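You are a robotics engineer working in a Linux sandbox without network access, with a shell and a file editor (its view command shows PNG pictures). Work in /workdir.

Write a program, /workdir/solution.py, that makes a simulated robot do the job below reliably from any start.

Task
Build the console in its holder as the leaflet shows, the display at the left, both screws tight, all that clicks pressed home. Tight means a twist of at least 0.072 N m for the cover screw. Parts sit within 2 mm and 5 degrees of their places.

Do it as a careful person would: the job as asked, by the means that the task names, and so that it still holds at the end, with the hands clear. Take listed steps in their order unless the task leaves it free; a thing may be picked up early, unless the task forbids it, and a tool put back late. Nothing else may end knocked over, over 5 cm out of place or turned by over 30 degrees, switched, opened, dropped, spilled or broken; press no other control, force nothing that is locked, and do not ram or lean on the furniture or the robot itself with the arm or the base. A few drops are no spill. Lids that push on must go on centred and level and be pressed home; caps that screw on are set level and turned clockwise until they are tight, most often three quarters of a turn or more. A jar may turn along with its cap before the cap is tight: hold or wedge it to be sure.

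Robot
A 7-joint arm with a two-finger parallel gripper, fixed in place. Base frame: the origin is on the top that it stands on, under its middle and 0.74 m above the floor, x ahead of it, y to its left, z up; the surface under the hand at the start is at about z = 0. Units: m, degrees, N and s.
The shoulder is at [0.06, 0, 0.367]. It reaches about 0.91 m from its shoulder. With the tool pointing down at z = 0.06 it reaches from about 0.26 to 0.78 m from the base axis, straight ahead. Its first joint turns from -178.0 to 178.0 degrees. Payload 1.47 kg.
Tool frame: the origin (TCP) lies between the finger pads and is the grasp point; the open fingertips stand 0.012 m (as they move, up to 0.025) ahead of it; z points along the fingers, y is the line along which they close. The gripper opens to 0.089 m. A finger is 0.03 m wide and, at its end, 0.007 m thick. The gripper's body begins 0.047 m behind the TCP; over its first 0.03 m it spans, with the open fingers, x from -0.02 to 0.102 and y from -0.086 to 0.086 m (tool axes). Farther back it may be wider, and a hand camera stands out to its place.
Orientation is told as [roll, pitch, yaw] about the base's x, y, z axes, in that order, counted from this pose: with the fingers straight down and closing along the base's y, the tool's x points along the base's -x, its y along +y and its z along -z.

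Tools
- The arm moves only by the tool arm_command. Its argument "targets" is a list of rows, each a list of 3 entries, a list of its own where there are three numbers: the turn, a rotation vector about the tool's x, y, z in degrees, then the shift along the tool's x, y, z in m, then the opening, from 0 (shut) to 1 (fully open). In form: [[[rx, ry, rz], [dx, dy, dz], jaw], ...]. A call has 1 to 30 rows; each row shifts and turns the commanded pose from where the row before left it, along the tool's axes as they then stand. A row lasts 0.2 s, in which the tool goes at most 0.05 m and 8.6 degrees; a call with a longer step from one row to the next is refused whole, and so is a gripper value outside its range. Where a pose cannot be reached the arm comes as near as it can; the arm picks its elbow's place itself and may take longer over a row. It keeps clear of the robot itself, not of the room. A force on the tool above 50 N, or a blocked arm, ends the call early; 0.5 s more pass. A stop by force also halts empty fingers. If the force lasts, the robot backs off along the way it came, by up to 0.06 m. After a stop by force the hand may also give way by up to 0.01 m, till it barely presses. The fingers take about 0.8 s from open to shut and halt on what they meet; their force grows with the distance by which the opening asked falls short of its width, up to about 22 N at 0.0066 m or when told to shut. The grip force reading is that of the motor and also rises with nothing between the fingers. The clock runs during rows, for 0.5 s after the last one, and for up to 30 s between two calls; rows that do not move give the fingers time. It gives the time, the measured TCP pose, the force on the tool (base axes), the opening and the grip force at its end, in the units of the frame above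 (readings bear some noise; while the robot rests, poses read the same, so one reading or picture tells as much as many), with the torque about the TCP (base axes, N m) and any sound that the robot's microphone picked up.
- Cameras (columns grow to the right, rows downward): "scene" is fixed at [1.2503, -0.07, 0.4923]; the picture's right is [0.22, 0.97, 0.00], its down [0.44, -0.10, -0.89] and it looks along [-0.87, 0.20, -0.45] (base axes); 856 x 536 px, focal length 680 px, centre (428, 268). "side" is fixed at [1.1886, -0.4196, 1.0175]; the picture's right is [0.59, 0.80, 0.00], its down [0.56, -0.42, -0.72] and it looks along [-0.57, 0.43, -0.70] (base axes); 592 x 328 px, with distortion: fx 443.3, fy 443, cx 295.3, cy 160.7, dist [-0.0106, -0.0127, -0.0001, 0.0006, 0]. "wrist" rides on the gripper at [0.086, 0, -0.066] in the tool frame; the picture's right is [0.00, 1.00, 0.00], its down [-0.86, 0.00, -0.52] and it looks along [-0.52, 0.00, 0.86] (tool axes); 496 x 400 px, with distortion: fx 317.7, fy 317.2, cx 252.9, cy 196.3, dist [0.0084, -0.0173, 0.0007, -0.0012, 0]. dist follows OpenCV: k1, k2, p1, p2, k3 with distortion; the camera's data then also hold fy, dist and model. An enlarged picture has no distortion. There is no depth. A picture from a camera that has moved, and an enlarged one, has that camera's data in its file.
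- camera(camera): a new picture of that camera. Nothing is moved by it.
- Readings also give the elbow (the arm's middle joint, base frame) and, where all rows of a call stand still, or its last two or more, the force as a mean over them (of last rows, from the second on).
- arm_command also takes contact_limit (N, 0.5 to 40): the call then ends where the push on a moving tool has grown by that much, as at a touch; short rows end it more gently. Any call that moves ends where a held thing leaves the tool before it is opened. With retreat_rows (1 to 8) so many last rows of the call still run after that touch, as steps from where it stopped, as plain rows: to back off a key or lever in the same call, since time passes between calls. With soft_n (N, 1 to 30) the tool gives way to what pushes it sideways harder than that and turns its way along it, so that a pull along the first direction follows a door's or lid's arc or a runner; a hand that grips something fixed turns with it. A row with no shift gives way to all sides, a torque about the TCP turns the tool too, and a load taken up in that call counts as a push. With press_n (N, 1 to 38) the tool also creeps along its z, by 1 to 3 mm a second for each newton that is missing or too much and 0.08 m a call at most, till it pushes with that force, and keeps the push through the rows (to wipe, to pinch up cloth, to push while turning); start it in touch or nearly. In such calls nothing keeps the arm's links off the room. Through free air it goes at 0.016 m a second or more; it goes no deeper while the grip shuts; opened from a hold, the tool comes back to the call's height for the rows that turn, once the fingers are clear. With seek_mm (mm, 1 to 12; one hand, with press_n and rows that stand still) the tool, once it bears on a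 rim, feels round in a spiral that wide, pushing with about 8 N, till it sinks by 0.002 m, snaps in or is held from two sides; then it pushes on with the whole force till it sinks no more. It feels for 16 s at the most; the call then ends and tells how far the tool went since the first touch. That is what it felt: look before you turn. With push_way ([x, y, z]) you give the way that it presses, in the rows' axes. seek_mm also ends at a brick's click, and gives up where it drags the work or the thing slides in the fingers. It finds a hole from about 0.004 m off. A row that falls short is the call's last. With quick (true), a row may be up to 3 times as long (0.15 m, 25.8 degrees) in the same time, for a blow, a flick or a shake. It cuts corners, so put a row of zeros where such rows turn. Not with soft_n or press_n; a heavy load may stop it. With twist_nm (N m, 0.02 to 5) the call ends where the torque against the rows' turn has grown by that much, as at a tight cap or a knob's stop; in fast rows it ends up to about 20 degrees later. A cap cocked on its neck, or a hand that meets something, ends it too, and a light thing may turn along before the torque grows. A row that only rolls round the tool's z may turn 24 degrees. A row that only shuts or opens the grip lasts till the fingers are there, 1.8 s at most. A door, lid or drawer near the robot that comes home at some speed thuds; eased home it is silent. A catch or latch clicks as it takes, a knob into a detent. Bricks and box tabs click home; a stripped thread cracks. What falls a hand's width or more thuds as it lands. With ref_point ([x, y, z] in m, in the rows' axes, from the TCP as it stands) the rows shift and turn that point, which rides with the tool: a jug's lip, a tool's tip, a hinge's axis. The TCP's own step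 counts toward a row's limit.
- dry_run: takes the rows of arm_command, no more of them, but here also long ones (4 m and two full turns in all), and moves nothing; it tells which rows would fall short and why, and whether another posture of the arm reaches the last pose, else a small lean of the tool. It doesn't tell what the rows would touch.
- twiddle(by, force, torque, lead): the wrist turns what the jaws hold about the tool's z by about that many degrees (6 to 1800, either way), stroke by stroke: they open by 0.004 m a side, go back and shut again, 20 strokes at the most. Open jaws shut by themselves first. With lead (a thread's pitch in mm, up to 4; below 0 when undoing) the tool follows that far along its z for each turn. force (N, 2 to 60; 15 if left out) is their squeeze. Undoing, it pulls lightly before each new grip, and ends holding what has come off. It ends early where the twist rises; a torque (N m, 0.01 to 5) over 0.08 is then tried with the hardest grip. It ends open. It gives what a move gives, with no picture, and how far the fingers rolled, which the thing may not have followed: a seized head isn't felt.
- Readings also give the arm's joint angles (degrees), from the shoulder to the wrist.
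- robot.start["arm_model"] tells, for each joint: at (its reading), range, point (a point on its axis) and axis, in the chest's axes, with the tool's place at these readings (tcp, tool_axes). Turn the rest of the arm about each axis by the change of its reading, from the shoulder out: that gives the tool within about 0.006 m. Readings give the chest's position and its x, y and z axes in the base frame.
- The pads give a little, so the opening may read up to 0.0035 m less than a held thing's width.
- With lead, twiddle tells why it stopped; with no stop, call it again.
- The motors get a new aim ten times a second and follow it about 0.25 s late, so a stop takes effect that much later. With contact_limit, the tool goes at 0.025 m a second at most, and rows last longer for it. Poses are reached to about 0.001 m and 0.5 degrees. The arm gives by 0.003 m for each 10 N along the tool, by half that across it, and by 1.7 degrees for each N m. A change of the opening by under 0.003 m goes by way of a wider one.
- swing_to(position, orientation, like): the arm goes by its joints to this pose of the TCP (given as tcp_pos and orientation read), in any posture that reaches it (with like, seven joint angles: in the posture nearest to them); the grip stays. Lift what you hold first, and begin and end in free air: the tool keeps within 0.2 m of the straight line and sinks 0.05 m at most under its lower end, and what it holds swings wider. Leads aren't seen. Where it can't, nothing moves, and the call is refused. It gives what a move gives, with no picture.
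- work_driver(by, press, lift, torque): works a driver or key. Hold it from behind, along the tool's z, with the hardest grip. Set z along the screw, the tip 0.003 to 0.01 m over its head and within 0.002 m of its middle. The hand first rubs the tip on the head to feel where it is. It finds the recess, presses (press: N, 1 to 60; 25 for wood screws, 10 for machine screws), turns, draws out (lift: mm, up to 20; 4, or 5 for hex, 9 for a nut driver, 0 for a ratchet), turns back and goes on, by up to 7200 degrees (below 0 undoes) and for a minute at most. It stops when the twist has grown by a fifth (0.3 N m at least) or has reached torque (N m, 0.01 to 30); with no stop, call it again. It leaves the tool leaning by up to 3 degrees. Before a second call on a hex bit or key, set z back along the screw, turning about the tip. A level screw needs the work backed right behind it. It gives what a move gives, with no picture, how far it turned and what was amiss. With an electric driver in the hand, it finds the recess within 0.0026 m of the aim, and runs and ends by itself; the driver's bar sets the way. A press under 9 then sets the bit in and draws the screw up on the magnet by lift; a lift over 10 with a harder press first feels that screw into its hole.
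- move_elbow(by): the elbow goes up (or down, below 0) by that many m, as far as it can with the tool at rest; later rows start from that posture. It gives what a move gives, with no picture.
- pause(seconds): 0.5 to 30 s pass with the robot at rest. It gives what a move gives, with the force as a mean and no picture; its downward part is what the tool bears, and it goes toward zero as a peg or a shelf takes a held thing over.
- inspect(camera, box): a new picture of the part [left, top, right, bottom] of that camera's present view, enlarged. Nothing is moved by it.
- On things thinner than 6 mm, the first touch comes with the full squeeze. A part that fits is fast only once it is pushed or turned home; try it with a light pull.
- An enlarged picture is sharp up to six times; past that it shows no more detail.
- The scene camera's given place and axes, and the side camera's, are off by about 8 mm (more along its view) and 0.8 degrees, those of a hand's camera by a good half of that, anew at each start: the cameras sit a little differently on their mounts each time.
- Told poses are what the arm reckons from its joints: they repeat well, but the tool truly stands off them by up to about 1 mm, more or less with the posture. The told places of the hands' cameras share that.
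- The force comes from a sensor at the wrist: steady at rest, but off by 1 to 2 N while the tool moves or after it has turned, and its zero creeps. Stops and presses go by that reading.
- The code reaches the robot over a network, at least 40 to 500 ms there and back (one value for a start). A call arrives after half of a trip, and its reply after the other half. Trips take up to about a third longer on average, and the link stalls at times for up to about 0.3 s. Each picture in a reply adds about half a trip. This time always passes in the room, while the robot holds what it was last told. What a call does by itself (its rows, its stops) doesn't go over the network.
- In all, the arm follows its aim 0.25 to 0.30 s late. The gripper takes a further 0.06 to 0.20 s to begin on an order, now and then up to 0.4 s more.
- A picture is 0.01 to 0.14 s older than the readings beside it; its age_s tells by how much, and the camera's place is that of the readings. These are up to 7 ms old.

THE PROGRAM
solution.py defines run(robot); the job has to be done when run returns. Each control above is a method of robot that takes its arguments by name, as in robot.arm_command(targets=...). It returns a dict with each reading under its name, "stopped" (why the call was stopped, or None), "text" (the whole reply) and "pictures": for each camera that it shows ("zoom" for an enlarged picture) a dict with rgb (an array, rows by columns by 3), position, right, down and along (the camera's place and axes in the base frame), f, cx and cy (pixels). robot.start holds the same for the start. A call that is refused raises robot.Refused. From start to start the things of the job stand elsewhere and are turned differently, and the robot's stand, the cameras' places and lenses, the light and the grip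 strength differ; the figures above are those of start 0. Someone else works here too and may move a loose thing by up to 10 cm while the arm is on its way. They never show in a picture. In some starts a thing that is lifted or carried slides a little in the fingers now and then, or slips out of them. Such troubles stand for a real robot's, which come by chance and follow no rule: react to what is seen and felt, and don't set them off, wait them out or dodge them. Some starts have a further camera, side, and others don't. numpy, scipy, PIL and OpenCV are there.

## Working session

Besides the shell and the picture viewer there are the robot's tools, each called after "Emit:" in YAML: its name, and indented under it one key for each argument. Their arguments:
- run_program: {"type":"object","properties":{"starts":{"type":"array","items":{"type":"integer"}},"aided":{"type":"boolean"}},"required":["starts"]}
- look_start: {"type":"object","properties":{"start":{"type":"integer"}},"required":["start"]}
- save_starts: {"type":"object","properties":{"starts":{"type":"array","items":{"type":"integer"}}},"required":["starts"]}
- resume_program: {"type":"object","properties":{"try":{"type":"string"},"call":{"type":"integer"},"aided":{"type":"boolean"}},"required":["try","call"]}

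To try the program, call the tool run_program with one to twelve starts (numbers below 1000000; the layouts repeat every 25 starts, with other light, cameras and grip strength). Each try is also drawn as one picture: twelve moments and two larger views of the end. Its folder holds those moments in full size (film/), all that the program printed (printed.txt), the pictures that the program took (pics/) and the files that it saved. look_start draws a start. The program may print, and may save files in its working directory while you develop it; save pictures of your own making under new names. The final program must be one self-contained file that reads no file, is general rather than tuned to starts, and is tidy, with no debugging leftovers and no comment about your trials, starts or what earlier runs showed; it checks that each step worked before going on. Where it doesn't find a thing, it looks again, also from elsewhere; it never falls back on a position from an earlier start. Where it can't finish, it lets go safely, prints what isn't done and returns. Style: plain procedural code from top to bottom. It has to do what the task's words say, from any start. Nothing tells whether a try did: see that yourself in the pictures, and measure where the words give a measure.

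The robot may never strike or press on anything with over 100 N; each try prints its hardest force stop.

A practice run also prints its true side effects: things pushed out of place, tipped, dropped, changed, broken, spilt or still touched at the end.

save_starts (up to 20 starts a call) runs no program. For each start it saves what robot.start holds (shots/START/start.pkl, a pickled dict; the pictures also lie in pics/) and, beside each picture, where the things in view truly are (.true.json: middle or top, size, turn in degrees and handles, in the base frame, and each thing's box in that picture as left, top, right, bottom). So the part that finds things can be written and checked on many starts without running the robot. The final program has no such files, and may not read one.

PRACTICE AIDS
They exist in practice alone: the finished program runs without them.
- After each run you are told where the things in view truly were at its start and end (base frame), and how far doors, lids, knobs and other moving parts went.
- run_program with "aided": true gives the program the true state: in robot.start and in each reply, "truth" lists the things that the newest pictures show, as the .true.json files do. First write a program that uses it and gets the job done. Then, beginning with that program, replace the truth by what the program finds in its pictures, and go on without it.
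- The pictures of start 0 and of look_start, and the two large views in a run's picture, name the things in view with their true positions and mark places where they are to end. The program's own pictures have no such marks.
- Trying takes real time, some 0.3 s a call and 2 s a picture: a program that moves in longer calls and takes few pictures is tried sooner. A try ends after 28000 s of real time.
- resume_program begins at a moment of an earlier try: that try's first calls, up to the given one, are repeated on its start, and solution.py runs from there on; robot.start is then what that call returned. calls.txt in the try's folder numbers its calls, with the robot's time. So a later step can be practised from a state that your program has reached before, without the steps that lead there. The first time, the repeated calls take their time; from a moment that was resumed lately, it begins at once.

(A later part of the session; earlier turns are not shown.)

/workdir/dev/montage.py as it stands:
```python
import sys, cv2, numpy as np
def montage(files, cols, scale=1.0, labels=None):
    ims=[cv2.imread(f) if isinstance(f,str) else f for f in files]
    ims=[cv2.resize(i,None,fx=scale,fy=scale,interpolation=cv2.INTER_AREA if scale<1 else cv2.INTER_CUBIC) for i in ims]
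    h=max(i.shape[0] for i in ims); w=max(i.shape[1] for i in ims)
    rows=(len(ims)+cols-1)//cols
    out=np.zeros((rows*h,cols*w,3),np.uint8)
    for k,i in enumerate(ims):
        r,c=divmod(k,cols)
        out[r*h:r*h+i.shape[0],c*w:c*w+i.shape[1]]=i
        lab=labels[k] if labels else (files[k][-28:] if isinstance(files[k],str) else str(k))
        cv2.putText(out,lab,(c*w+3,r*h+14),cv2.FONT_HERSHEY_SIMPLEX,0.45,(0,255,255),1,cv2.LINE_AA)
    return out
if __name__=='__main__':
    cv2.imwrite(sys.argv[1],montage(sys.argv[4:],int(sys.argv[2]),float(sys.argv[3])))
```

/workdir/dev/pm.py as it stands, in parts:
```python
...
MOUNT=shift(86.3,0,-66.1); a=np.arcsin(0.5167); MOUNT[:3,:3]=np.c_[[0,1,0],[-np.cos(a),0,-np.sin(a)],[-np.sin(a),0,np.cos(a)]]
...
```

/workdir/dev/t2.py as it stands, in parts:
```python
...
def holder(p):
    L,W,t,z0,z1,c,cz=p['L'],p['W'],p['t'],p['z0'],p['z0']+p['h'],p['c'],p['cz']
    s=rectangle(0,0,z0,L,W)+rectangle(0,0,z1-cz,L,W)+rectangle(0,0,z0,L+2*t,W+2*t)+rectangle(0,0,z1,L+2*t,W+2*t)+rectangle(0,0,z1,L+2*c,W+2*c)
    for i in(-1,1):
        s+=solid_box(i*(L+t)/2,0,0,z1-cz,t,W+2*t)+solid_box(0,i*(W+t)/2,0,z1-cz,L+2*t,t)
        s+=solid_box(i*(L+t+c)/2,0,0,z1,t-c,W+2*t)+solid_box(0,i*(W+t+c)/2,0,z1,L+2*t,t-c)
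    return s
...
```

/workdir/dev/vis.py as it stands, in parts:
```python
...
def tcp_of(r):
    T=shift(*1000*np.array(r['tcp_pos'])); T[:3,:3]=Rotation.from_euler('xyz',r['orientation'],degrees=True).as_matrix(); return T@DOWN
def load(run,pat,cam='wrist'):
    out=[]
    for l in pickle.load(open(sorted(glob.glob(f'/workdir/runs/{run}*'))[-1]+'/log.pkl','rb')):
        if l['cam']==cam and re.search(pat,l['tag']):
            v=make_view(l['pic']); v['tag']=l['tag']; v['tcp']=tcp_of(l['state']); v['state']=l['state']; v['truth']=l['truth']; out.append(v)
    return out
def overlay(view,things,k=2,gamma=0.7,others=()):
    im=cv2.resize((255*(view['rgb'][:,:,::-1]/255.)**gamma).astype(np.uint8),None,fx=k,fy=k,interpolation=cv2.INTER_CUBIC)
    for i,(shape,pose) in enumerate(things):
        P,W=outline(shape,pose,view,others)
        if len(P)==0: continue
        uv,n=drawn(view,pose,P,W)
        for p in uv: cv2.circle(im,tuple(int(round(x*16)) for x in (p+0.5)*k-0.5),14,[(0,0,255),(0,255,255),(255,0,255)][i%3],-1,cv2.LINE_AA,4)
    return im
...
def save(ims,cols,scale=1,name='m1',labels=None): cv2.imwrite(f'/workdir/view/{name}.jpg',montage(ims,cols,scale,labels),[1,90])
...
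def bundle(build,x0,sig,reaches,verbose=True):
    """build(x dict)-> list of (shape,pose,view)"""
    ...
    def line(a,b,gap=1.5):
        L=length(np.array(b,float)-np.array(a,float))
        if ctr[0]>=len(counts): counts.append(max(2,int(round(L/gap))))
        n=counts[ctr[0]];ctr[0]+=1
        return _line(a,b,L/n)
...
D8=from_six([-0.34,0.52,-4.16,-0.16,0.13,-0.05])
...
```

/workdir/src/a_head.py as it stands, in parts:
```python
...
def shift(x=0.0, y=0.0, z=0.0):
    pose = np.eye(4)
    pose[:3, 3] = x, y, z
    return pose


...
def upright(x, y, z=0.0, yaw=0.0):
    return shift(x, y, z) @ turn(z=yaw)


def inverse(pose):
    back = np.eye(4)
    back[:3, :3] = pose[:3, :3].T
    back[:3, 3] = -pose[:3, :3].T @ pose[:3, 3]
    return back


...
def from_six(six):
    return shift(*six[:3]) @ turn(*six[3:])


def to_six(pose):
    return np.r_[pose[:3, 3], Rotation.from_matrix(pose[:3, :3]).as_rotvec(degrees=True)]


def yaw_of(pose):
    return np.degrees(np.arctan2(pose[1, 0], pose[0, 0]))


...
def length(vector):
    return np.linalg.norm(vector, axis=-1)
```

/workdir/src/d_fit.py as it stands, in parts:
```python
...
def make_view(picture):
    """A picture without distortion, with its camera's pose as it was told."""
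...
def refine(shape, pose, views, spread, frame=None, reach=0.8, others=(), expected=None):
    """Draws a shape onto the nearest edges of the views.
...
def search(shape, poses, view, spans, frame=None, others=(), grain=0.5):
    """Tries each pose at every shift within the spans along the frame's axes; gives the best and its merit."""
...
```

```bash
cd /workdir && ls shots/8 shots/8/pics && python -c "
import pickle,json,numpy as np
s=pickle.load(open('shots/8/start.pkl','rb'))
print(s['arm_model'])
for t in json.load(open('shots/8/pics/000_side.true.json')) if isinstance(json.load(open('shots/8/pics/000_side.true.json')),list) else json.load(open('shots/8/pics/000_side.true.json')).items(): print(t)
"; cat dev/t2.py; cat dev/e4.py
```

```text
shots/8:
pics
start.pkl

shots/8/pics:
000_scene.json
000_scene.png
000_scene.true.json
000_side.json
000_side.png
000_side.true.json
000_wrist.json
000_wrist.png
000_wrist.true.json
{'at': [68.97, 49.24, -91.04, 118.61, 52.92, 72.54, 135.76], 'range': [[-175.0, 175.0], [-116.0, 118.0], [-175.0, 175.0], [-3.0, 181.0], [-175.0, 175.0], [-95.0, 178.0], [-175.0, 175.0]], 'point': [[0.06, 0.0, 0.0], [0.06, 0.0, 0.0], [0.1396, 0.2072, 0.1913], [0.1884, 0.1877, 0.192], [0.4761, -0.005, 0.134], [0.4761, -0.005, 0.134], [0.531, -0.0575, 0.037]], 'axis': [[0.0, 0.0, 1.0], [-0.9334, 0.3589, 0.0], [0.2718, 0.707, 0.6529], [0.2512, 0.6028, -0.7574], [0.6854, -0.6632, -0.3005], [0.6967, 0.7173, 0.0059], [0.0038, 0.0046, -1.0]], 'slides': [False, False, False, False, False, False, False], 'tcp': [0.5316, -0.0569, -0.1128], 'tool_axes': [[-1.0, -0.0013, -0.0038], [-0.0014, 1.0, 0.0046], [0.0038, 0.0046, -1.0]]}
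('time_s', 0.0)
('things', [{'name': 'console shell', 'centre': [0.683, 0.171, 0.013], 'size': [0.27, 0.052, 0.026], 'yaw': 48.0, 'tilt': 0, 'foot_top_z': [0.0, 0.026], 'box': [181, 146, 249, 251]}, {'name': 'display board', 'centre': [0.596, 0.264, 0.008], 'size': [0.09, 0.04, 0.017], 'yaw': -58.0, 'tilt': 0, 'foot_top_z': [0.0, 0.017], 'box': [244, 200, 284, 234]}, {'name': 'key board', 'centre': [0.589, 0.429, 0.017], 'size': [0.104, 0.04, 0.033], 'yaw': -94.0, 'tilt': 0, 'foot_top_z': [0.0, 0.033], 'box': [279, 255, 311, 308]}, {'name': 'console cover', 'centre': [0.411, -0.107, 0.013], 'size': [0.277, 0.059, 0.025], 'yaw': 41.0, 'tilt': 0, 'foot_top_z': [0.0, 0.025], 'box': [247, 44, 310, 121]}, {'name': 'green button', 'centre': [0.261, 0.035, 0.011], 'size': [0.014, 0.014, 0.021], 'yaw': -87.0, 'tilt': 0, 'foot_top_z': [0.0, 0.021], 'box': [346, 96, 351, 105]}, {'name': 'yellow button', 'centre': [0.197, -0.055, 0.011], 'size': [0.014, 0.014, 0.021], 'yaw': -148.0, 'tilt': 0, 'foot_top_z': [0.0, 0.021], 'box': [351, 68, 357, 76]}, {'name': 'red button', 'centre': [0.549, 0.066, 0.011], 'size': [0.014, 0.014, 0.021], 'yaw': 143.0, 'tilt': 0, 'foot_top_z': [0.0, 0.021], 'box': [252, 138, 258, 146]}, {'name': 'cover screw', 'centre': [0.223, -0.078, 0.009], 'size': [0.009, 0.009, 0.018], 'yaw': 94.0, 'tilt': 0, 'foot_top_z': [0.0, 0.018]}, {'name': 'beeper', 'centre': [0.685, 0.3, 0.008], 'size': [0.013, 0.013, 0.016], 'yaw': 130.0, 'tilt': 0, 'foot_top_z': [0.0, 0.016], 'box': [230, 239, 237, 247]}, {'name': 'display window', 'centre': [0.405, 0.338, 0.005], 'size': [0.072, 0.034, 0.01], 'yaw': 58.0, 'tilt': 0, 'foot_top_z': [0.0, 0.01], 'box': [342, 198, 360, 229]}, {'name': 'speed knob', 'centre': [0.414, 0.242, 0.008], 'size': [0.024, 0.024, 0.016], 'yaw': 4.0, 'tilt':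 0, 'foot_top_z': [0.0, 0.016], 'box': [325, 175, 336, 187]}, {'name': 'safety tag', 'centre': [0.459, 0.217, 0.012], 'size': [0.019, 0.018, 0.024], 'yaw': 58.0, 'tilt': 0, 'foot_top_z': [0.0, 0.024], 'box': [306, 172, 314, 183]}, {'name': 'console leaflet', 'centre': [0.678, -0.145, 0.133], 'size': [0.42, 0.193, 0.265], 'yaw': -135.0, 'tilt': 0, 'foot_top_z': [0.0, 0.265], 'box': [77, -10, 250, 173]}, {'name': 'cross screwdriver', 'centre': [0.423, -0.209, 0.015], 'size': [0.204, 0.034, 0.031], 'yaw': 46.0, 'tilt': 0, 'foot_top_z': [0.0, 0.031], 'handles': [[0.384, -0.25, 0.015]], 'box': [248, 32, 280, 83]}])
exec(open('/workdir/dev/vis.py').read())
MOUNT=shift(86.3,0,-66.1); a=np.arcsin(0.5167); MOUNT[:3,:3]=np.c_[[0,1,0],[-np.cos(a),0,-np.sin(a)],[-np.sin(a),0,np.cos(a)]]
def holder(p):
    L,W,t,z0,z1,c,cz=p['L'],p['W'],p['t'],p['z0'],p['z0']+p['h'],p['c'],p['cz']
    s=rectangle(0,0,z0,L,W)+rectangle(0,0,z1-cz,L,W)+rectangle(0,0,z0,L+2*t,W+2*t)+rectangle(0,0,z1,L+2*t,W+2*t)+rectangle(0,0,z1,L+2*c,W+2*c)
    for i in(-1,1):
        s+=solid_box(i*(L+t)/2,0,0,z1-cz,t,W+2*t)+solid_box(0,i*(W+t)/2,0,z1-cz,L+2*t,t)
        s+=solid_box(i*(L+t+c)/2,0,0,z1,t-c,W+2*t)+solid_box(0,i*(W+t+c)/2,0,z1,L+2*t,t-c)
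    return s
dims=dict(L=271,W=53,t=4.2,z0=8,h=5,c=1.5,cz=1.5)
for run,H0 in (('006_start8',upright(458.8,122.1,0,44.5)@shift(-30,-11)),('006_start3',upright(470,-113,0,134.5))):
    V=load(run,'holder')
    for v in V:
        T,m=search(holder(dims),[H0@turn(z=a) for a in(-2,-1,0,1,2)],v,(25,25,0),grain=0.8)
        T,sh=refine(holder(dims),T,[v],(5,5,5,.01,.01,3),reach=1.5); v['T']=T
        e=apply(T,[-135 if v['tag'][-1]=='0' else 135,0,0])
        print(v['tag'],e,round(yaw_of(T),2),round(m,2),round(sh,2),to_six(inverse(v['tcp'])@v['told']@inverse(MOUNT)))
    from scipy.optimize import least_squares
    for mode in('told','tcp'):
        base=[v['told'] if mode=='told' else v['tcp']@MOUNT for v in V]
        def res(x):
            r=[]
            for v,b in zip(V,base):
                P=np.array([[sx*(-1 if v['tag'][-1]=='0' else 1),sy,10] for sx in(135,90) for sy in(-27,27)])
                r.append(apply(b@from_six(x[:6])@inverse(v['told'])@v['T'],P)-apply(upright(*x[6:]),P))
            return np.r_[np.ravel(r),x[:3]/10,x[3:6],x[8]*3]
        x=least_squares(res,np.r_[np.zeros(6),H0[:3,3],yaw_of(H0)],loss='soft_l1',f_scale=0.5).x
        def build(p):
            H=upright(p['x'],p['y'],0,p['yaw']); s=holder(p)
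            return [(s,H,dict(v,pose=b@from_six([p[k] for k in('cx','cy','cz_','rx','ry','rz')]))) for v,b in zip(V,base)]
        x0=dict(dims,x=x[6],y=x[7],yaw=x[9],**dict(zip(('cx','cy','cz_','rx','ry','rz'),x[:6])))
        print(mode); p=bundle(build,x0,{'*':3,'z0':0.3},[1.5,1.5,1,1,.7,.7,.5,.5])
        for s,H,v in build(p):
            e=[-135 if v['tag'][-1]=='0' else 135,0,0]
            T,sh=refine(s,H,[v],(5,5,.001,.001,.001,3),reach=1.5); print('  ',(apply(T,e)-apply(H,e))[:2],round(yaw_of(T)-yaw_of(H),2),round(sh,2),end=';')
        print()
def run(robot):
    init(robot)
    hx,hy,hyaw={5317:(446.7,91.7,45),4595:(474.4,-120.1,134.9)}[int(round(S.p[0]*1e4))]
    c=np.array([hx,hy,0])/1000; ax=rz(hyaw)[:,0]
    if ax[0]<0: ax=-ax; hyaw-=180
    R=rz(hyaw+180)@DOWN
    p=c+[0,0,0.1]; swing(p,R,ik(p,R))
    for jaw,boxes in ((1,[[0,245,170,380],[355,245,496,360]]),(0.55,[[110,215,255,330],[265,215,410,330]]),(0.2,[[180,215,340,345]]),(0.03,[[190,215,330,330]])):
        go(jaw=jaw); go(jaw=jaw)
        for i,b in enumerate(boxes): snap(f'fing_{jaw}_{i}',box=b)
    go(jaw=1)
    # look at the base plate
    for i,(P,yaw) in enumerate((([0.24,-0.16,0.22],-30),([0.25,0.2,0.22],30))):
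        Rr=rz(yaw+180)@DOWN; swing(P,Rr,ik(np.array(P),Rr)); go(); snap(f'base{i}')
    # aim after stops
    S.loud=1
    p=c+[0,0,0.06]; go([0.35,0,0.2],R); go(p,R,0.2); go()
    def mv(tag,rows,**kw):
        r=robot.arm_command(targets=rows,**kw); print(tag,r['time'],np.round((np.array(r['tcp_pos'])-p)*1000,1),r['force'],r.get('mean force'),r['stopped'],[l for l in r['text'].split('\n') if l.split(':')[0] not in('time','tcp_pos','orientation','force','wrist_torque','width','finger_force','joint angles','elbow','chest position','chest axes','mean force',"joints allow a turn about the tool's z of")])
    Z=[0,0,0]
    mv('still',[[Z,Z,0.2]])
    mv('touch',[[Z,[0,0,0.01],0.2]]*4,contact_limit=3)
    mv('still',[[Z,Z,0.2]]*2)
    mv('up10',[[Z,[0,0,-0.01],0.2],[Z,Z,0.2]])
    mv('touch slow',[[Z,[0,0,0.001],0.2]]*15,contact_limit=3)
    mv('press15',[[Z,Z,0.2]]*8,press_n=15)
    mv('still',[[Z,Z,0.2]]*2)
    mv('press30',[[Z,Z,0.2]]*8,press_n=30)
    mv('up2',[[Z,[0,0,-0.002],0.2],[Z,Z,0.2]])
    mv('up20',[[Z,[0,0,-0.02],0.2],[Z,Z,0.2]])
    r=robot.swing_to(position=p.tolist(),orientation=rpy(R).tolist()); print(r['time'],np.round((np.array(r['tcp_pos'])-p)*1000,1))
    mv('still',[[Z,Z,0.2]])
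    mv('down',[[Z,[0,0,0.005],0.2]]*4)
    for i in range(6): mv('down2',[[Z,[0,0,0.002],0.2],[Z,Z,0.2],[Z,Z,0.2]])
    mv('up',[[Z,[0,0,-0.032],0.2],[Z,Z,0.2]])
    dump()
```

View /workdir/shots/8/pics/000_scene.png

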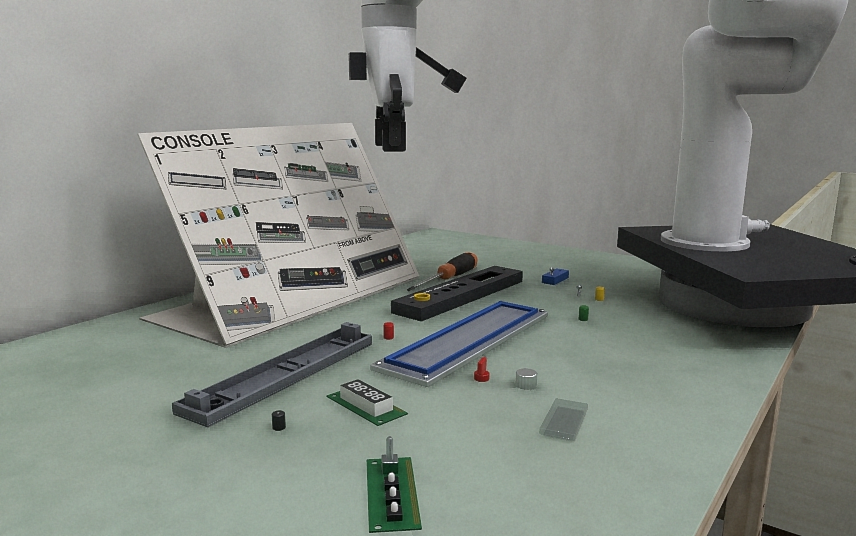

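```bash
cd /workdir && cat > dev/t4.py <<'EOF'
exec(open('/workdir/dev/pm.py').read())
for run in ('005_start8','006_start3','007_start3'):
    last=None
    for v in load(run,'.'):
        if last is not None and length(last-v['tcp'][:3,3])<30: continue
        last=v['tcp'][:3,3]
        T=v['told']@inverse(MOUNT)
        d=T[:3,3]-v['tcp'][:3,3]; rv=Rotation.from_matrix(T[:3,:3]@v['tcp'][:3,:3].T).as_rotvec(degrees=True)
        print(run[-1],v['tag'][:14].ljust(14),v['tcp'][:3,3].round(0),d,rv,v['state']['joint angles'][2], np.round(v['state'].get('chest position',0),4), np.round(v['state'].get('chest axes',np.eye(3))[0],4))
for s in range(12):
    st=pickle.load(open(f'shots/{s}/start.pkl','rb')); v=make_view(st['pictures']['wrist']); T=v['told']@inverse(MOUNT); t=tcp_of(st)
    print(s,t[:3,3],T[:3,3]-t[:3,3],Rotation.from_matrix(T[:3,:3]@t[:3,:3].T).as_rotvec(degrees=True),st['chest position'],st['chest axes'], st['pictures']['wrist']['position'])
EOF
python dev/t4.py
```

```text
8 console shell_ [614.  93.  73.] [-2.23  0.17 -0.41] [-0.    0.01  0.06] -6.1 [-0.   -0.    0.37] [1. 0. 0.]
8 console shell_ [673. 160.  73.] [-1.65  0.61 -0.09] [ 0.16 -0.13  0.09] -6.2 [-0.   -0.    0.37] [1. 0. 0.]
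8 console shell_ [588. 117.  88.] [-2.18 -0.27 -0.25] [-0.01 -0.03  0.08] -2.6 [-0.   -0.    0.37] [1. 0. 0.]
8 console shell_ [647. 183.  88.] [-1.37  0.32  0.54] [ 0.11 -0.02 -0.03] -2.4 [-0.   -0.    0.37] [1. 0. 0.]
8 console shell_ [721. 265.  89.] [-1.4  -0.07 -0.31] [ 0.14 -0.    0.08] -2.1 [-0.   -0.    0.37] [1. 0. 0.]
8 console shell_ [613.  93.  73.] [-1.8   0.05  0.03] [-0.01  0.02  0.01] 5.1 [-0.   -0.    0.37] [1. 0. 0.]
8 console shell_ [673. 160.  72.] [-1.53  0.2   0.58] [ 0.07 -0.04  0.05] 5.2 [-0.   -0.    0.37] [1. 0. 0.]
8 console shell_ [639.  69.  88.] [-1.95  0.3  -0.13] [-0.01  0.04  0.01] 5.4 [-0.   -0.    0.37] [1. 0. 0.]
8 console shell_ [698. 136.  88.] [-1.39  0.27  0.07] [-0.06 -0.06  0.04] 5.9 [-0.   -0.    0.37] [1. 0. 0.]
8 display board_ [597. 264.  68.] [-2.09  0.24 -0.24] [ 0.02 -0.04  0.01] 4.2 [-0.   -0.    0.37] [1. 0. 0.]
8 display board_ [567. 246.  84.] [-2.55 -0.41 -0.99] [0.   0.05 0.06] 2.1 [-0.   -0.    0.37] [1. 0. 0.]
8 key board_0_0  [591. 455.  79.] [-1.72 -0.21 -1.81] [-0.09  0.05  0.07] 5.6 [-0.   -0.    0.37] [1. 0. 0.]
8 key board_0_1  [586. 401.  77.] [-1.04  0.55  0.47] [ 0.05 -0.07  0.1 ] 5.8 [-0.   -0.    0.37] [1. 0. 0.]
8 key board_1_0  [626. 451.  92.] [-1.8   0.62 -0.36] [-0.04  0.01  0.09] 4.7 [-0.   -0.    0.37] [1. 0. 0.]
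8 key board_1_1  [622. 398.  92.] [-1.51  0.82 -0.26] [-0.05  0.01  0.03] 5.2 [-0.   -0.    0.37] [ 1. -0.  0.]
8 key board_2_0  [590. 454.  76.] [-0.63  0.25  0.48] [ 0.11 -0.12 -0.  ] -2.4 [-0.   -0.    0.37] [1. 0. 0.]
8 key board_2_1  [586. 401.  78.] [-1.05 -0.15 -0.41] [-0.07  0.04 -0.02] -1.0 [-0.   -0.    0.37] [1. 0. 0.]
8 key board_3_0  [556. 456.  92.] [-0.94  0.67  0.33] [ 0.04 -0.05  0.02] 0.2 [-0.   -0.    0.37] [1. 0. 0.]
8 key board_3_1  [552. 403.  92.] [-1.04  0.43  0.23] [-0.13  0.06 -0.01] 0.1 [-0.   -0.    0.37] [1. 0. 0.]
8 beeper_0_0     [686. 301.  68.] [-1.35 -0.02  0.33] [-0.03  0.02  0.08] -3.4 [-0.   -0.    0.37] [1. 0. 0.]
8 beeper_1_0     [659. 278.  83.] [-1.88  0.04 -0.44] [0.02 0.07 0.04] 0.7 [-0.   -0.    0.37] [1. 0. 0.]
8 beeper_2_0     [685. 301.  68.] [-1.8  -0.17 -0.2 ] [-0.01  0.07  0.02] -6.3 [-0.   -0.    0.37] [1. 0. 0.]
8 display window [405. 338.  65.] [-2.05 -0.17  0.09] [ 0.07 -0.01  0.09] -5.6 [-0.   -0.    0.37] [1. 0. 0.]
8 display window [375. 357.  80.] [-1.83 -0.14 -0.16] [0.05 0.   0.  ] -5.4 [-0.   -0.    0.37] [1. 0. 0.]
8 display window [406. 338.  65.] [-2.55  0.12  0.54] [-0.07  0.    0.02] -5.1 [-0.   -0.    0.37] [1. 0. 0.]
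8 display window [434. 319.  80.] [-1.16  0.85  0.2 ] [ 0.01 -0.08  0.02] 5.8 [-0.   -0.    0.37] [1. 0. 0.]
8 speed knob_0_0 [414. 242.  68.] [-1.44 -0.13  0.36] [-0.01 -0.04  0.07] 6.9 [-0.   -0.    0.37] [1. 0. 0.]
8 speed knob_1_0 [412. 277.  83.] [-2.11 -0.12  0.23] [ 0.02 -0.02  0.06] -1.1 [-0.   -0.    0.37] [1. 0. 0.]
8 speed knob_2_0 [414. 242.  68.] [-1.48  0.15  0.09] [-0.03 -0.08  0.1 ] -8.1 [-0.   -0.    0.37] [1. 0. 0.]
8 speed knob_3_0 [416. 208.  83.] [-1.48  0.19  0.51] [-0.01 -0.05  0.09] 5.8 [-0.   -0.    0.37] [1. 0. 0.]
8 safety tag_0_0 [459. 218.  72.] [-2.   -0.12 -0.15] [ 0.05 -0.11  0.08] -7.2 [-0.   -0.    0.37] [1. 0. 0.]
8 safety tag_1_0 [430. 235.  87.] [-1.63 -0.23  0.16] [ 0.03 -0.01  0.07] -0.5 [-0.   -0.    0.37] [1. 0. 0.]
8 safety tag_2_0 [460. 217.  72.] [-1.73  0.53  0.09] [ 0.   -0.01  0.09] -7.2 [-0.   -0.    0.37] [1. 0. 0.]
8 safety tag_3_0 [488. 199.  87.] [-1.17 -0.01  0.18] [ 0.07 -0.1   0.01] 2.4 [-0.   -0.    0.37] [1. 0. 0.]
8 red button_0_0 [549.  66.  71.] [-1.68  0.09 -0.1 ] [-0.    0.04  0.09] -7.5 [-0.   -0.    0.37] [1. 0. 0.]
8 red button_1_0 [528.  38.  86.] [-1.93  0.11 -0.21] [ 0.02 -0.05  0.07] 3.3 [-0.   -0.    0.37] [1. 0. 0.]
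8 red button_2_0 [550.  66.  72.] [-2.05 -0.01  0.14] [0.01 0.01 0.06] 5.5 [-0.   -0.    0.37] [1. 0. 0.]
8 red button_3_0 [570.  94.  86.] [-1.93  0.66  0.09] [ 0.07 -0.06  0.03] -6.6 [-0.   -0.    0.37] [1. 0. 0.]
8 console cover_ [ 348. -163.   73.] [-1.73  0.66  0.38] [ 0.03 -0.13  0.04] -0.8 [-0.   -0.    0.37] [1. 0. 0.]
8 console cover_ [426. -93.  73.] [-1.25  0.05  0.45] [ 0.1  -0.18  0.03] -0.2 [-0.   -0.    0.37] [1. 0. 0.]
8 console cover_ [487. -41.  73.] [-1.44  0.09  0.3 ] [ 0.05 -0.13  0.05] 0.0 [-0.   -0.    0.37] [1. 0. 0.]
8 console cover_ [ 323. -136.   88.] [-0.93  0.48  0.62] [-0.08 -0.09  0.13] -3.5 [-0.   -0.    0.37] [1. 0. 0.]
8 console cover_ [403. -68.  88.] [-1.48 -0.17  0.32] [ 0.01 -0.04  0.1 ] 0.9 [-0.   -0.    0.37] [1. 0. 0.]
8 console cover_ [463. -16.  88.] [-1.29  0.33 -0.03] [ 0.03 -0.07  0.06] 4.2 [-0.   -0.    0.37] [1. 0. 0.]
8 console cover_ [ 347. -163.   73.] [-1.66  0.15 -0.33] [ 0.   -0.03  0.06] -0.6 [-0.   -0.    0.37] [1. 0. 0.]
8 console cover_ [426. -93.  72.] [-1.49 -0.56  1.11] [ 0.08 -0.15  0.09] 0.5 [-0.   -0.    0.37] [1. 0. 0.]
8 console cover_ [487. -41.  72.] [-1.6   0.61  0.35] [ 0.08 -0.11  0.11] 1.2 [-0.   -0.    0.37] [1. 0. 0.]
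8 console cover_ [ 370. -189.   88.] [-1.71 -0.07 -0.38] [-0.05 -0.11  0.06] -2.0 [-0.   -0.    0.37] [1. 0. 0.]
8 console cover_ [ 449. -121.   88.] [-1.19  0.59  0.27] [-0.    0.03  0.07] 0.7 [-0.   -0.    0.37] [1. 0. 0.]
8 console cover_ [510. -68.  88.] [-1.67  0.71  0.86] [ 0.13 -0.11  0.1 ] 1.9 [-0.   -0.    0.37] [1. 0. 0.]
3 holder_0_0     [ 556. -204.   70.] [ 0.12 -1.51  0.19] [-0.04 -0.02  0.04] -6.0 [ 0.   -0.    0.37] [1. 0. 0.]
3 holder_0_1     [384. -23.  70.] [ 0.21 -1.8   0.31] [0.04 0.06 0.04] -5.1 [ 0.   -0.    0.37] [1. 0. 0.]
3 holder_1_0     [ 530. -228.   85.] [ 0.37 -1.42  0.56] [-0.02 -0.01  0.03] 2.7 [ 0.   -0.    0.37] [1. 0. 0.]
3 holder_1_1     [359. -45.  85.] [-0.15 -2.29  0.35] [ 0.1   0.09 -0.03] 6.5 [ 0.   -0.    0.37] [1. 0. 0.]
3 holder_2_0     [ 556. -204.   70.] [ 0.23 -1.81  0.54] [-0.08 -0.05 -0.03] 6.9 [ 0.   -0.    0.37] [1. 0. 0.]
3 holder_2_1     [384. -22.  70.] [ 0.47 -1.69  0.16] [-0.01 -0.   -0.01] 8.7 [ 0.   -0.    0.37] [1. 0. 0.]
3 holder_3_0     [ 581. -180.   85.] [-0.06 -1.79  0.27] [-0.02 -0.09 -0.04] -3.1 [ 0.   -0.    0.37] [1. 0. 0.]
3 holder_3_1     [410.   2.  84.] [ 0.28 -1.39  0.89] [0.06 0.02 0.1 ] -2.6 [ 0.   -0.    0.37] [1. 0. 0.]
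3 screw_0_0      [ 592. -293.   70.] [-0.98 -0.81 -0.73] [ 0.01 -0.01  0.05] -8.8 [ 0.   -0.    0.37] [1. 0. 0.]
3 screw_1_0      [ 590. -257.   84.] [ 0.12 -1.92  0.05] [ 0.   -0.02  0.  ] -2.7 [ 0.   -0.    0.37] [1. 0. 0.]
3 screw_2_0      [ 591. -292.   68.] [ 0.08 -1.77  0.24] [-0.02  0.03  0.03] 6.3 [ 0.   -0.    0.37] [1. 0. 0.]
3 screw_3_0      [ 592. -327.   84.] [-0.6  -1.79  0.39] [-0.09 -0.02 -0.  ] 2.7 [ 0.   -0.    0.37] [1. 0. 0.]
3 fing_1_0       [ 474. -120.  100.] [ 0.23 -1.54 -0.13] [ 0.02 -0.    0.  ] -0.6 [ 0.   -0.    0.37] [1. 0. 0.]
3 base0          [ 240. -160.  220.] [ 0.23 -2.03  0.01] [-0.01  0.01 -0.03] 0.1 [ 0.   -0.    0.37] [1. 0. 0.]
3 base1          [250. 200. 220.] [ 0.1  -1.44  0.21] [-0.1   0.03  0.03] 1.4 [ 0.   -0.    0.37] [1. 0. 0.]
0 [ 436.4 -154.1  293.4] [-0.71 -2.1   0.22] [-0.05 -0.08  0.08] [0.0001, -0.0001, 0.367] [[1.0, 0.0004, 0.0], [-0.0004, 1.0, 0.0], [0.0, 0.0, 1.0]] [ 0.35 -0.16  0.36]
1 [280.3 314.4 338.8] [ 0.73 -0.96  0.34] [0.09 0.07 0.08] [-0.0002, 0.0002, 0.3671] [[1.0, -0.0004, 0.0], [0.0004, 1.0, 0.0], [0.0, 0.0, 1.0]] [0.19 0.31 0.41]
2 [436.9 306.9 315.5] [-1.56  0.47  0.12] [0.04 0.05 0.01] [0.0001, 0.0, 0.3671] [[1.0, 0.0004, 0.0], [-0.0004, 1.0, 0.0], [0.0, 0.0, 1.0]] [0.35 0.31 0.38]
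3 [ 459.5 -183.7  290.4] [-0.07 -2.    0.17] [-0.04 -0.01 -0.  ] [0.0, -0.0, 0.3671] [[1.0, -0.0002, 0.0], [0.0002, 1.0, 0.0], [0.0, 0.0, 1.0]] [ 0.37 -0.19  0.36]
4 [ 234.  -325.   282.1] [-0.43  1.13  0.09] [ 0.11 -0.06 -0.02] [-0.0001, 0.0, 0.3669] [[1.0, 0.0002, 0.0], [-0.0002, 1.0, 0.0], [0.0, 0.0, 1.0]] [ 0.15 -0.32  0.35]
5 [453.2 138.6 303. ] [ 0.45 -1.11 -0.2 ] [-0.03  0.13 -0.05] [0.0, 0.0001, 0.3669] [[1.0, -0.0002, 0.0], [0.0002, 1.0, 0.0], [0.0, 0.0, 1.0]] [0.37 0.14 0.37]
6 [ 383.5 -324.7  329.3] [ 0.46 -1.59  0.05] [ 0.05  0.03 -0.1 ] [-0.0001, 0.0, 0.3669] [[1.0, -0.0002, 0.0], [0.0002, 1.0, 0.0], [0.0, 0.0, 1.0]] [ 0.3  -0.33  0.4 ]
7 [300.4 235.9 262.6] [0.2  1.75 0.13] [ 0.05 -0.09 -0.01] [0.0, -0.0, 0.3669] [[1.0, 0.0004, 0.0], [-0.0004, 1.0, 0.0], [0.0, 0.0, 1.0]] [0.21 0.24 0.33]
8 [531.7 -56.6 254.1] [-1.61  0.15  0.29] [-0.02 -0.06  0.05] [-0.0, -0.0001, 0.3668] [[1.0, 0.0004, 0.0], [-0.0004, 1.0, 0.0], [0.0, 0.0, 1.0]] [ 0.44 -0.06  0.32]
9 [529.7 -68.8 257.6] [ 0.1  -1.51  0.1 ] [-0.06  0.    0.07] [-0.0002, 0.0, 0.367] [[1.0, -0.0002, 0.0], [0.0002, 1.0, 0.0], [0.0, 0.0, 1.0]] [ 0.44 -0.07  0.32]
10 [455.2 -84.6 275.1] [-1.01 -0.91 -0.12] [0.06 0.11 0.05] [0.0001, 0.0001, 0.3669] [[1.0, -0.0002, 0.0], [0.0002, 1.0, 0.0], [0.0, 0.0, 1.0]] [ 0.37 -0.09  0.34]
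11 [455.5  81.6 347.5] [ 1.1  -0.31  0.  ] [ 0.06 -0.   -0.07] [-0.0, 0.0002, 0.3669] [[1.0, -0.0002, 0.0], [0.0002, 1.0, 0.0], [0.0, 0.0, 1.0]] [0.37 0.08 0.41]
```

```bash
cd /workdir && cat dev/t3.py && cat dev/showlog.py && python dev/showlog.py 006_start3 screw 4 0.8
```

```text
exec(open('/workdir/dev/pm.py').read())
GAMMA=float(sys.argv[2])
ims=[]
for name,fn,d in J:
    if not re.search(sys.argv[1],name): continue
    V,T0=part8(name); x0=dict(d,yaw=yaw_of(T0)); sig={'*':1.5}
    Ts=[]
    for i,v in enumerate(V):
        T,m=search(fn(d),[T0],v,(5,5,0),grain=0.4); T,sh=refine(fn(d),T,[v],(3,3,.001,.001,.001,.001)); Ts.append(T)
        x0.update({f'_x{i}':T[0,3],f'_y{i}':T[1,3],f'_z{i}':0}); sig.update({f'_x{i}':1,f'_y{i}':1,f'_z{i}':0.2})
    SV=load('005',name+'_s','scene'); best=None
    for v in SV:
        T,m=search(fn(d),[T0@turn(z=a) for a in(-1,-.5,0,.5,1)],v,(25,25,0),frame=v['pose'],grain=0.5)
        for dz in (-15,0,15):
            T1=shift(*(T[:3,3]-v['pose'][:3,3])*dz/800)@T
            for r in(2,1): T1,sh=refine(fn(d),T1,SV,(20,20,20,.5,.5,1),reach=r)
            if best is None or sh>best[1]: best=T1,sh
    TS=best[0]
    for k in range(6): x0[f'_s{k}']=0; sig[f'_s{k}']=10 if k<3 else 0.4
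    def build(p):
        s=fn(p); return [(s,upright(p[f'_x{i}'],p[f'_y{i}'],p[f'_z{i}'],p['yaw']),v) for i,v in enumerate(V)]+[(s,TS@from_six([p[f'_s{k}'] for k in range(6)]),v) for v in SV]
    print(name,round(best[1],2)); p=bundle(build,x0,sig,[1.5,1,1,.7,.7,.5,.5,.35,.35])
    B=build(p); E=np.array([T[:3,3]-T0[:3,3] for s,T,v in B[:len(V)]]); print('   told-truth',E.mean(0),E.std(0))
    for s,T,v in B[-1:]: ims.append(overlay(v,[(s,T)],1))
save(ims,2)
import sys,pickle,cv2,re,glob
sys.path.insert(0,'/workdir/dev')
from montage import montage
run=sorted(glob.glob(f'/workdir/runs/{sys.argv[1]}*'))[-1]
L=pickle.load(open(run+'/log.pkl','rb'))
sel=[l for l in L if re.search(sys.argv[2],l['tag'])]
print([l['tag'] for l in sel])
cv2.imwrite('/workdir/view/'+(sys.argv[5] if len(sys.argv)>5 else 'm1')+'.jpg',montage([l['pic']['rgb'][:,:,::-1].copy() for l in sel],int(sys.argv[3]),float(sys.argv[4]),[l['tag'] for l in sel]),[1,92])
['screw_0_0', 'screw_1_0', 'screw_2_0', 'screw_3_0', 'screw_s']
```

View /workdir/view/m1.jpg

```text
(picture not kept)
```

```bash
cd /workdir && timeout 300 python dev/t2.py | grep -A1 -E "^told" ; cat > dev/t5.py <<'EOF'
exec(open('/workdir/dev/pm.py').read())
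V=load('007_start8','fing')
for v in V: print(v['tag'],v['state']['width'])
save([cv2.resize((255*(v['rgb'][:,:,::-1]/255.)**0.5).astype(np.uint8),None,fx=1.2,fy=1.2) for v in V],3)
EOF
python dev/t5.py
```

```text
told
rms 0.119 inl 0.79 L=270.88 W=52.84 t=5.02 z0=8.02(±0.3) h=5.78 c=2.02 cz=2.12 x=445.20 y=91.82 yaw=44.91 cx=-0.35 cy=0.53(±0.2) cz_=-4.23(±0.3) rx=-0.16 ry=0.13 rz=-0.05
--
told
rms 0.145 inl 0.55 L=271.19 W=52.81 t=5.37 z0=7.93(±0.3) h=0.21 c=1.81 cz=0.18 x=474.21 y=-122.06 yaw=135.02 cx=-2.06 cy=0.43(±0.2) cz_=2.68(±0.3) rx=-0.24 ry=-0.51 rz=-0.42
fing_1_0 0.0888
fing_1_1 0.0888
fing_0.55_0 0.0489
fing_0.55_1 0.0489
fing_0.2_0 0.018
fing_0.03_0 0.0021
```

View /workdir/view/m1.jpg

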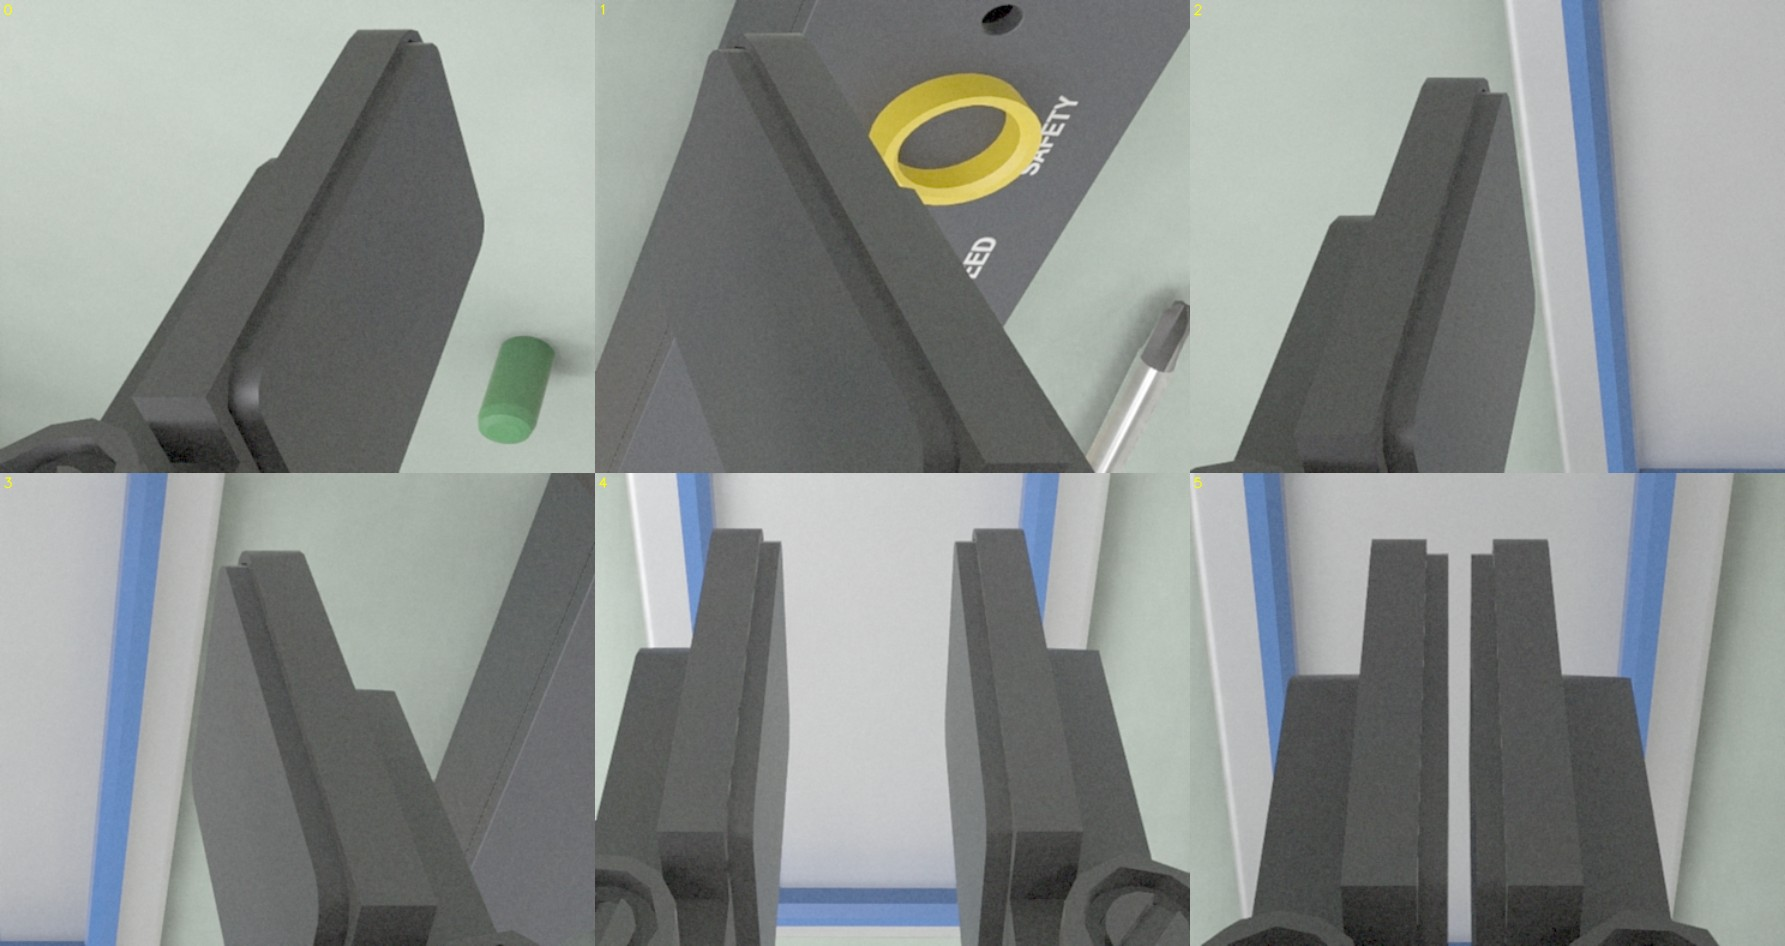

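```bash
cd /workdir && cat > dev/t5.py <<'EOF'
exec(open('/workdir/dev/pm.py').read())
def tips(w): return 12+np.sqrt(55**2-(35.465-(88.9-w)/2)**2)-42.04
def finger(p,w):
    s=[];z=tips(w)
    for k in(-1,1):
        y0=k*(w/2+p['y0']);y1=k*(w/2+p['y1']);y2=k*(w/2+p['y2']);y3=k*(w/2+p['y3'])
        s+=line((p['hx'],y2,z-4),(p['hx'],y2,z-12),.7)
        s+=line((p['hx']-.7,y1+k*.6,z+p['z1']),(p['hx']-.7,y2-k*.6,z+p['z1']),.3)
        s+=line((11,y0,z+p['pz']),(-11,y0,z+p['pz']),1)
        s+=line((-p['px'],y0,z-5),(-p['px'],y0,z-25),1)
        s+=line((p['bx']-.3,y3-k*.4,z+p['bz']),(p['bx']-.3,y3-k*1.5,z+p['bz']),.3)
        s+=line((p['bx'],y3,z+p['bz']-2),(p['bx'],y3,z+p['bz']-18),1)
    return s
d=dict(y0=0,y1=2,y2=7,y3=13,hx=16,z1=-1.2,pz=-1,px=15,bx=9,bz=-11)
V=load('007_start8','fing')
for v in V: v['pose']=MOUNT@D8; v['w']=1000*v['state']['width']
ims=[overlay(v,[(finger(d,v['w']),np.eye(4))],1,.5) for v in V]
save(ims,3)
EOF
python dev/t5.py
```

```text
(no output)
```

View /workdir/view/m1.jpg

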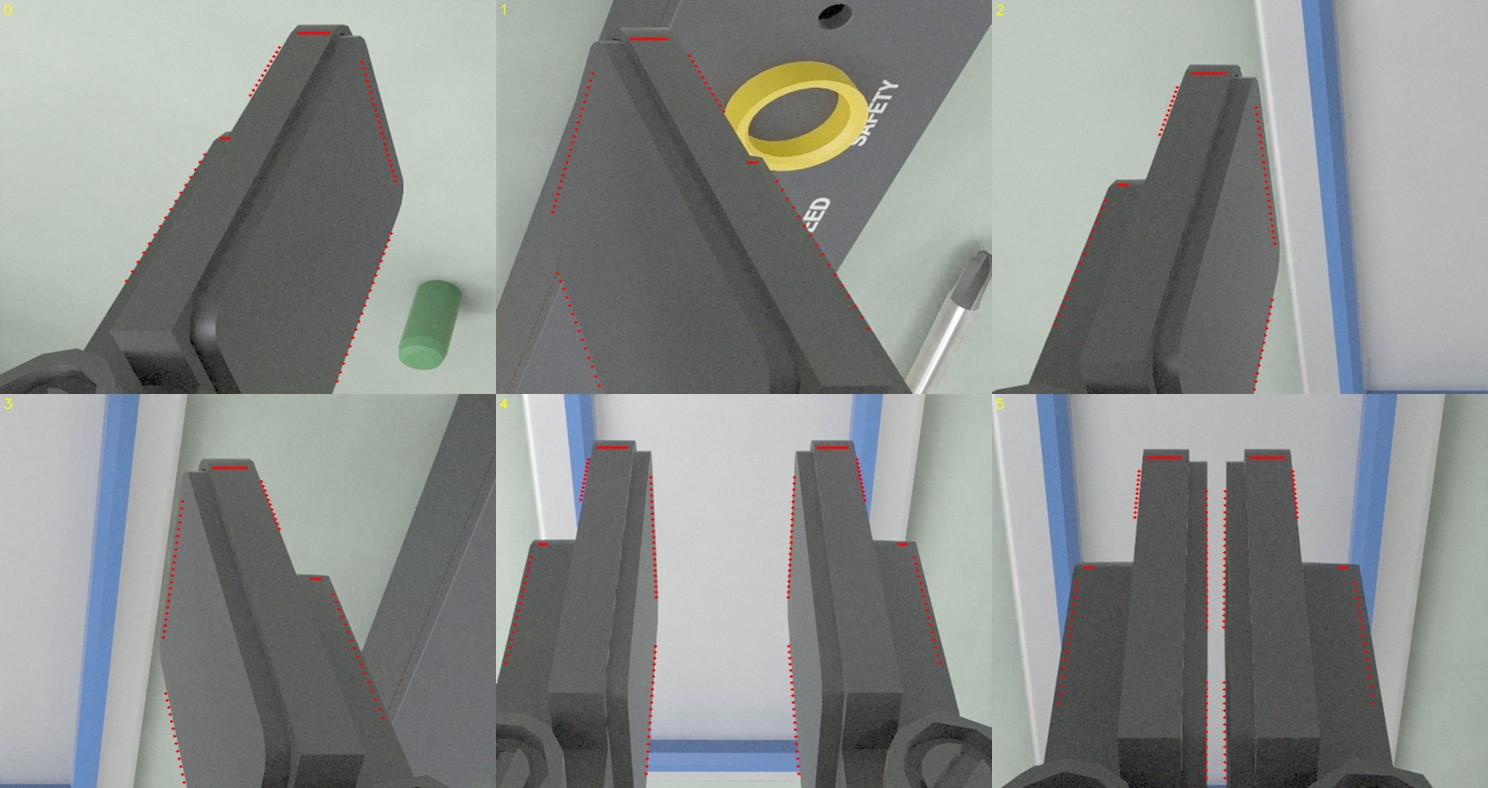

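```bash
cd /workdir && cat > dev/t5.py <<'EOF'
exec(open('/workdir/dev/pm.py').read())
src=open('/workdir/dev/t2.py').read(); exec(src[src.index('def holder'):src.index('dims=')])
dims=dict(L=270.9,W=52.85,t=5,z0=8,h=5.8,c=2,cz=2.1); HS=holder(dims)
def finger(p):
    s=[]
    for k in(-1,1):
        y0=k*p['y0'];y2=k*p['y2'];y3=k*p['y3']
        s+=line((16,y2,8),(16,y2,0),.7)
        s+=line((15.3,k*47.2,p['z1']),(15.3,k*50.4,p['z1']),.3)
        s+=line((11,y0,p['pz']),(-11,y0,p['pz']),1)
        s+=line((-p['px'],y0,7),(-p['px'],y0,-15),1)
        s+=line((p['bx'],y3,-1),(p['bx'],y3,-18),1)
    return s
d=dict(y0=44.45,y2=51.1,y3=57.4,z1=12.3,pz=11.8,px=15,bx=9)
S={}
for n,H,dl in((8,upright(445.2,91.82,0,44.91),[-.35,.53,-4.23,-.16,.13,-.05]),(3,upright(474.21,-122.06,0,135.02),None)):
    F=load(f'007_start{n}','fing_1_')
    for v in F: v['pose']=MOUNT
    T,m=search(finger(d),[np.eye(4)],F[0],(8,8,8),grain=0.5)
    best=None
    for dz in range(-9,10,3):
        T,m=search(finger(d),[shift(*MOUNT[:3,2]*dz)],F[0],(8,8,0),frame=MOUNT,grain=0.5)
        for r in(1.5,.8): T,sh=refine(finger(d),T,F,(9,9,9,.5,.5,.5),reach=r,frame=MOUNT,expected=np.eye(4))
        if best is None or sh>best[1]: best=T,sh
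    dl=to_six(inverse(MOUNT)@inverse(best[0])@MOUNT); print(n,dl,best[1])
    S[n]=(F,load(f'006_start{n}','holder'),H,dl)
x0=dict(d);sig={'*':1,'y0':.01}
for n,(F,V,H,dl) in S.items():
    x0.update({f'd{n}{i}':dl[i] for i in range(6)}); x0.update({f'x{n}':H[0,3],f'y{n}':H[1,3],f'z{n}':0,f'a{n}':yaw_of(H)})
def build(p):
    out=[];f=finger(p)
    for n,(F,V,H,dl) in S.items():
        D=from_six([p[f'd{n}{i}'] for i in range(6)])
        out+=[(f,np.eye(4),dict(v,pose=MOUNT@D)) for v in F]*3
        out+=[(HS,upright(p[f'x{n}'],p[f'y{n}'],p[f'z{n}'],p[f'a{n}']),dict(v,pose=v['told']@D)) for v in V]
    return out
p=bundle(build,x0,sig,[1.5,1.5,1,1,.7,.7,.5,.5,.4])
for n,(F,V,H,dl) in S.items():
    T=MOUNT@inverse(from_six(dl))@inverse(MOUNT)
    for G in (F,load(f'007_start{n}','base0'),load(f'007_start{n}','base1')):
        for v in G: v['pose']=MOUNT
        for r in(1.5,.8): T,sh=refine(finger(p),T,G,(9,9,9,.5,.5,.5),reach=r,frame=MOUNT,expected=np.eye(4))
        print(n,to_six(inverse(MOUNT)@inverse(T)@MOUNT),sh)
save([overlay(v,[(s,T)],1,.6) for s,T,v in build(p)[18:26]],4)
EOF
python dev/t5.py
```

```text
8 [-0.46  1.08 -5.11 -0.28  0.16 -0.01] 0.8845099
3 [-2.18  0.63  3.15 -0.45 -0.46 -0.21] 0.82543904
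rms 0.101 inl 0.79 y0=44.45 y2=51.18 y3=-122.09 z1=11.74(±0.4) pz=12.50(±0.4) px=14.93 bx=9.00(±1.0) d80=-0.52 d81=0.96(±0.2) d82=-4.69(±0.3) d83=-0.12 d84=0.19 d85=-0.03 x8=445.20 y8=91.83 z8=0.60(±0.4) a8=44.91 d30=-2.61 d31=0.75(±0.2) d32=3.55(±0.3) d33=-0.15 d34=-0.30 d35=-0.33 x3=474.23 z3=-0.02(±0.4) a3=134.99
8 [-0.35  1.13 -4.69 -0.03  0.12  0.02] 0.9628332
8 [-0.28  1.37 -4.72  0.14  0.07  0.  ] 0.98129356
8 [ 0.47  0.8  -4.52 -0.11 -0.18  0.16] 0.8810374
3 [-2.37  0.9   3.47 -0.06 -0.38 -0.2 ] 1.0
3 [-2.58  1.    3.49  0.05 -0.29 -0.21] 0.99046934
3 [-2.68  1.04  3.45  0.07 -0.25 -0.23] 0.99954623
```

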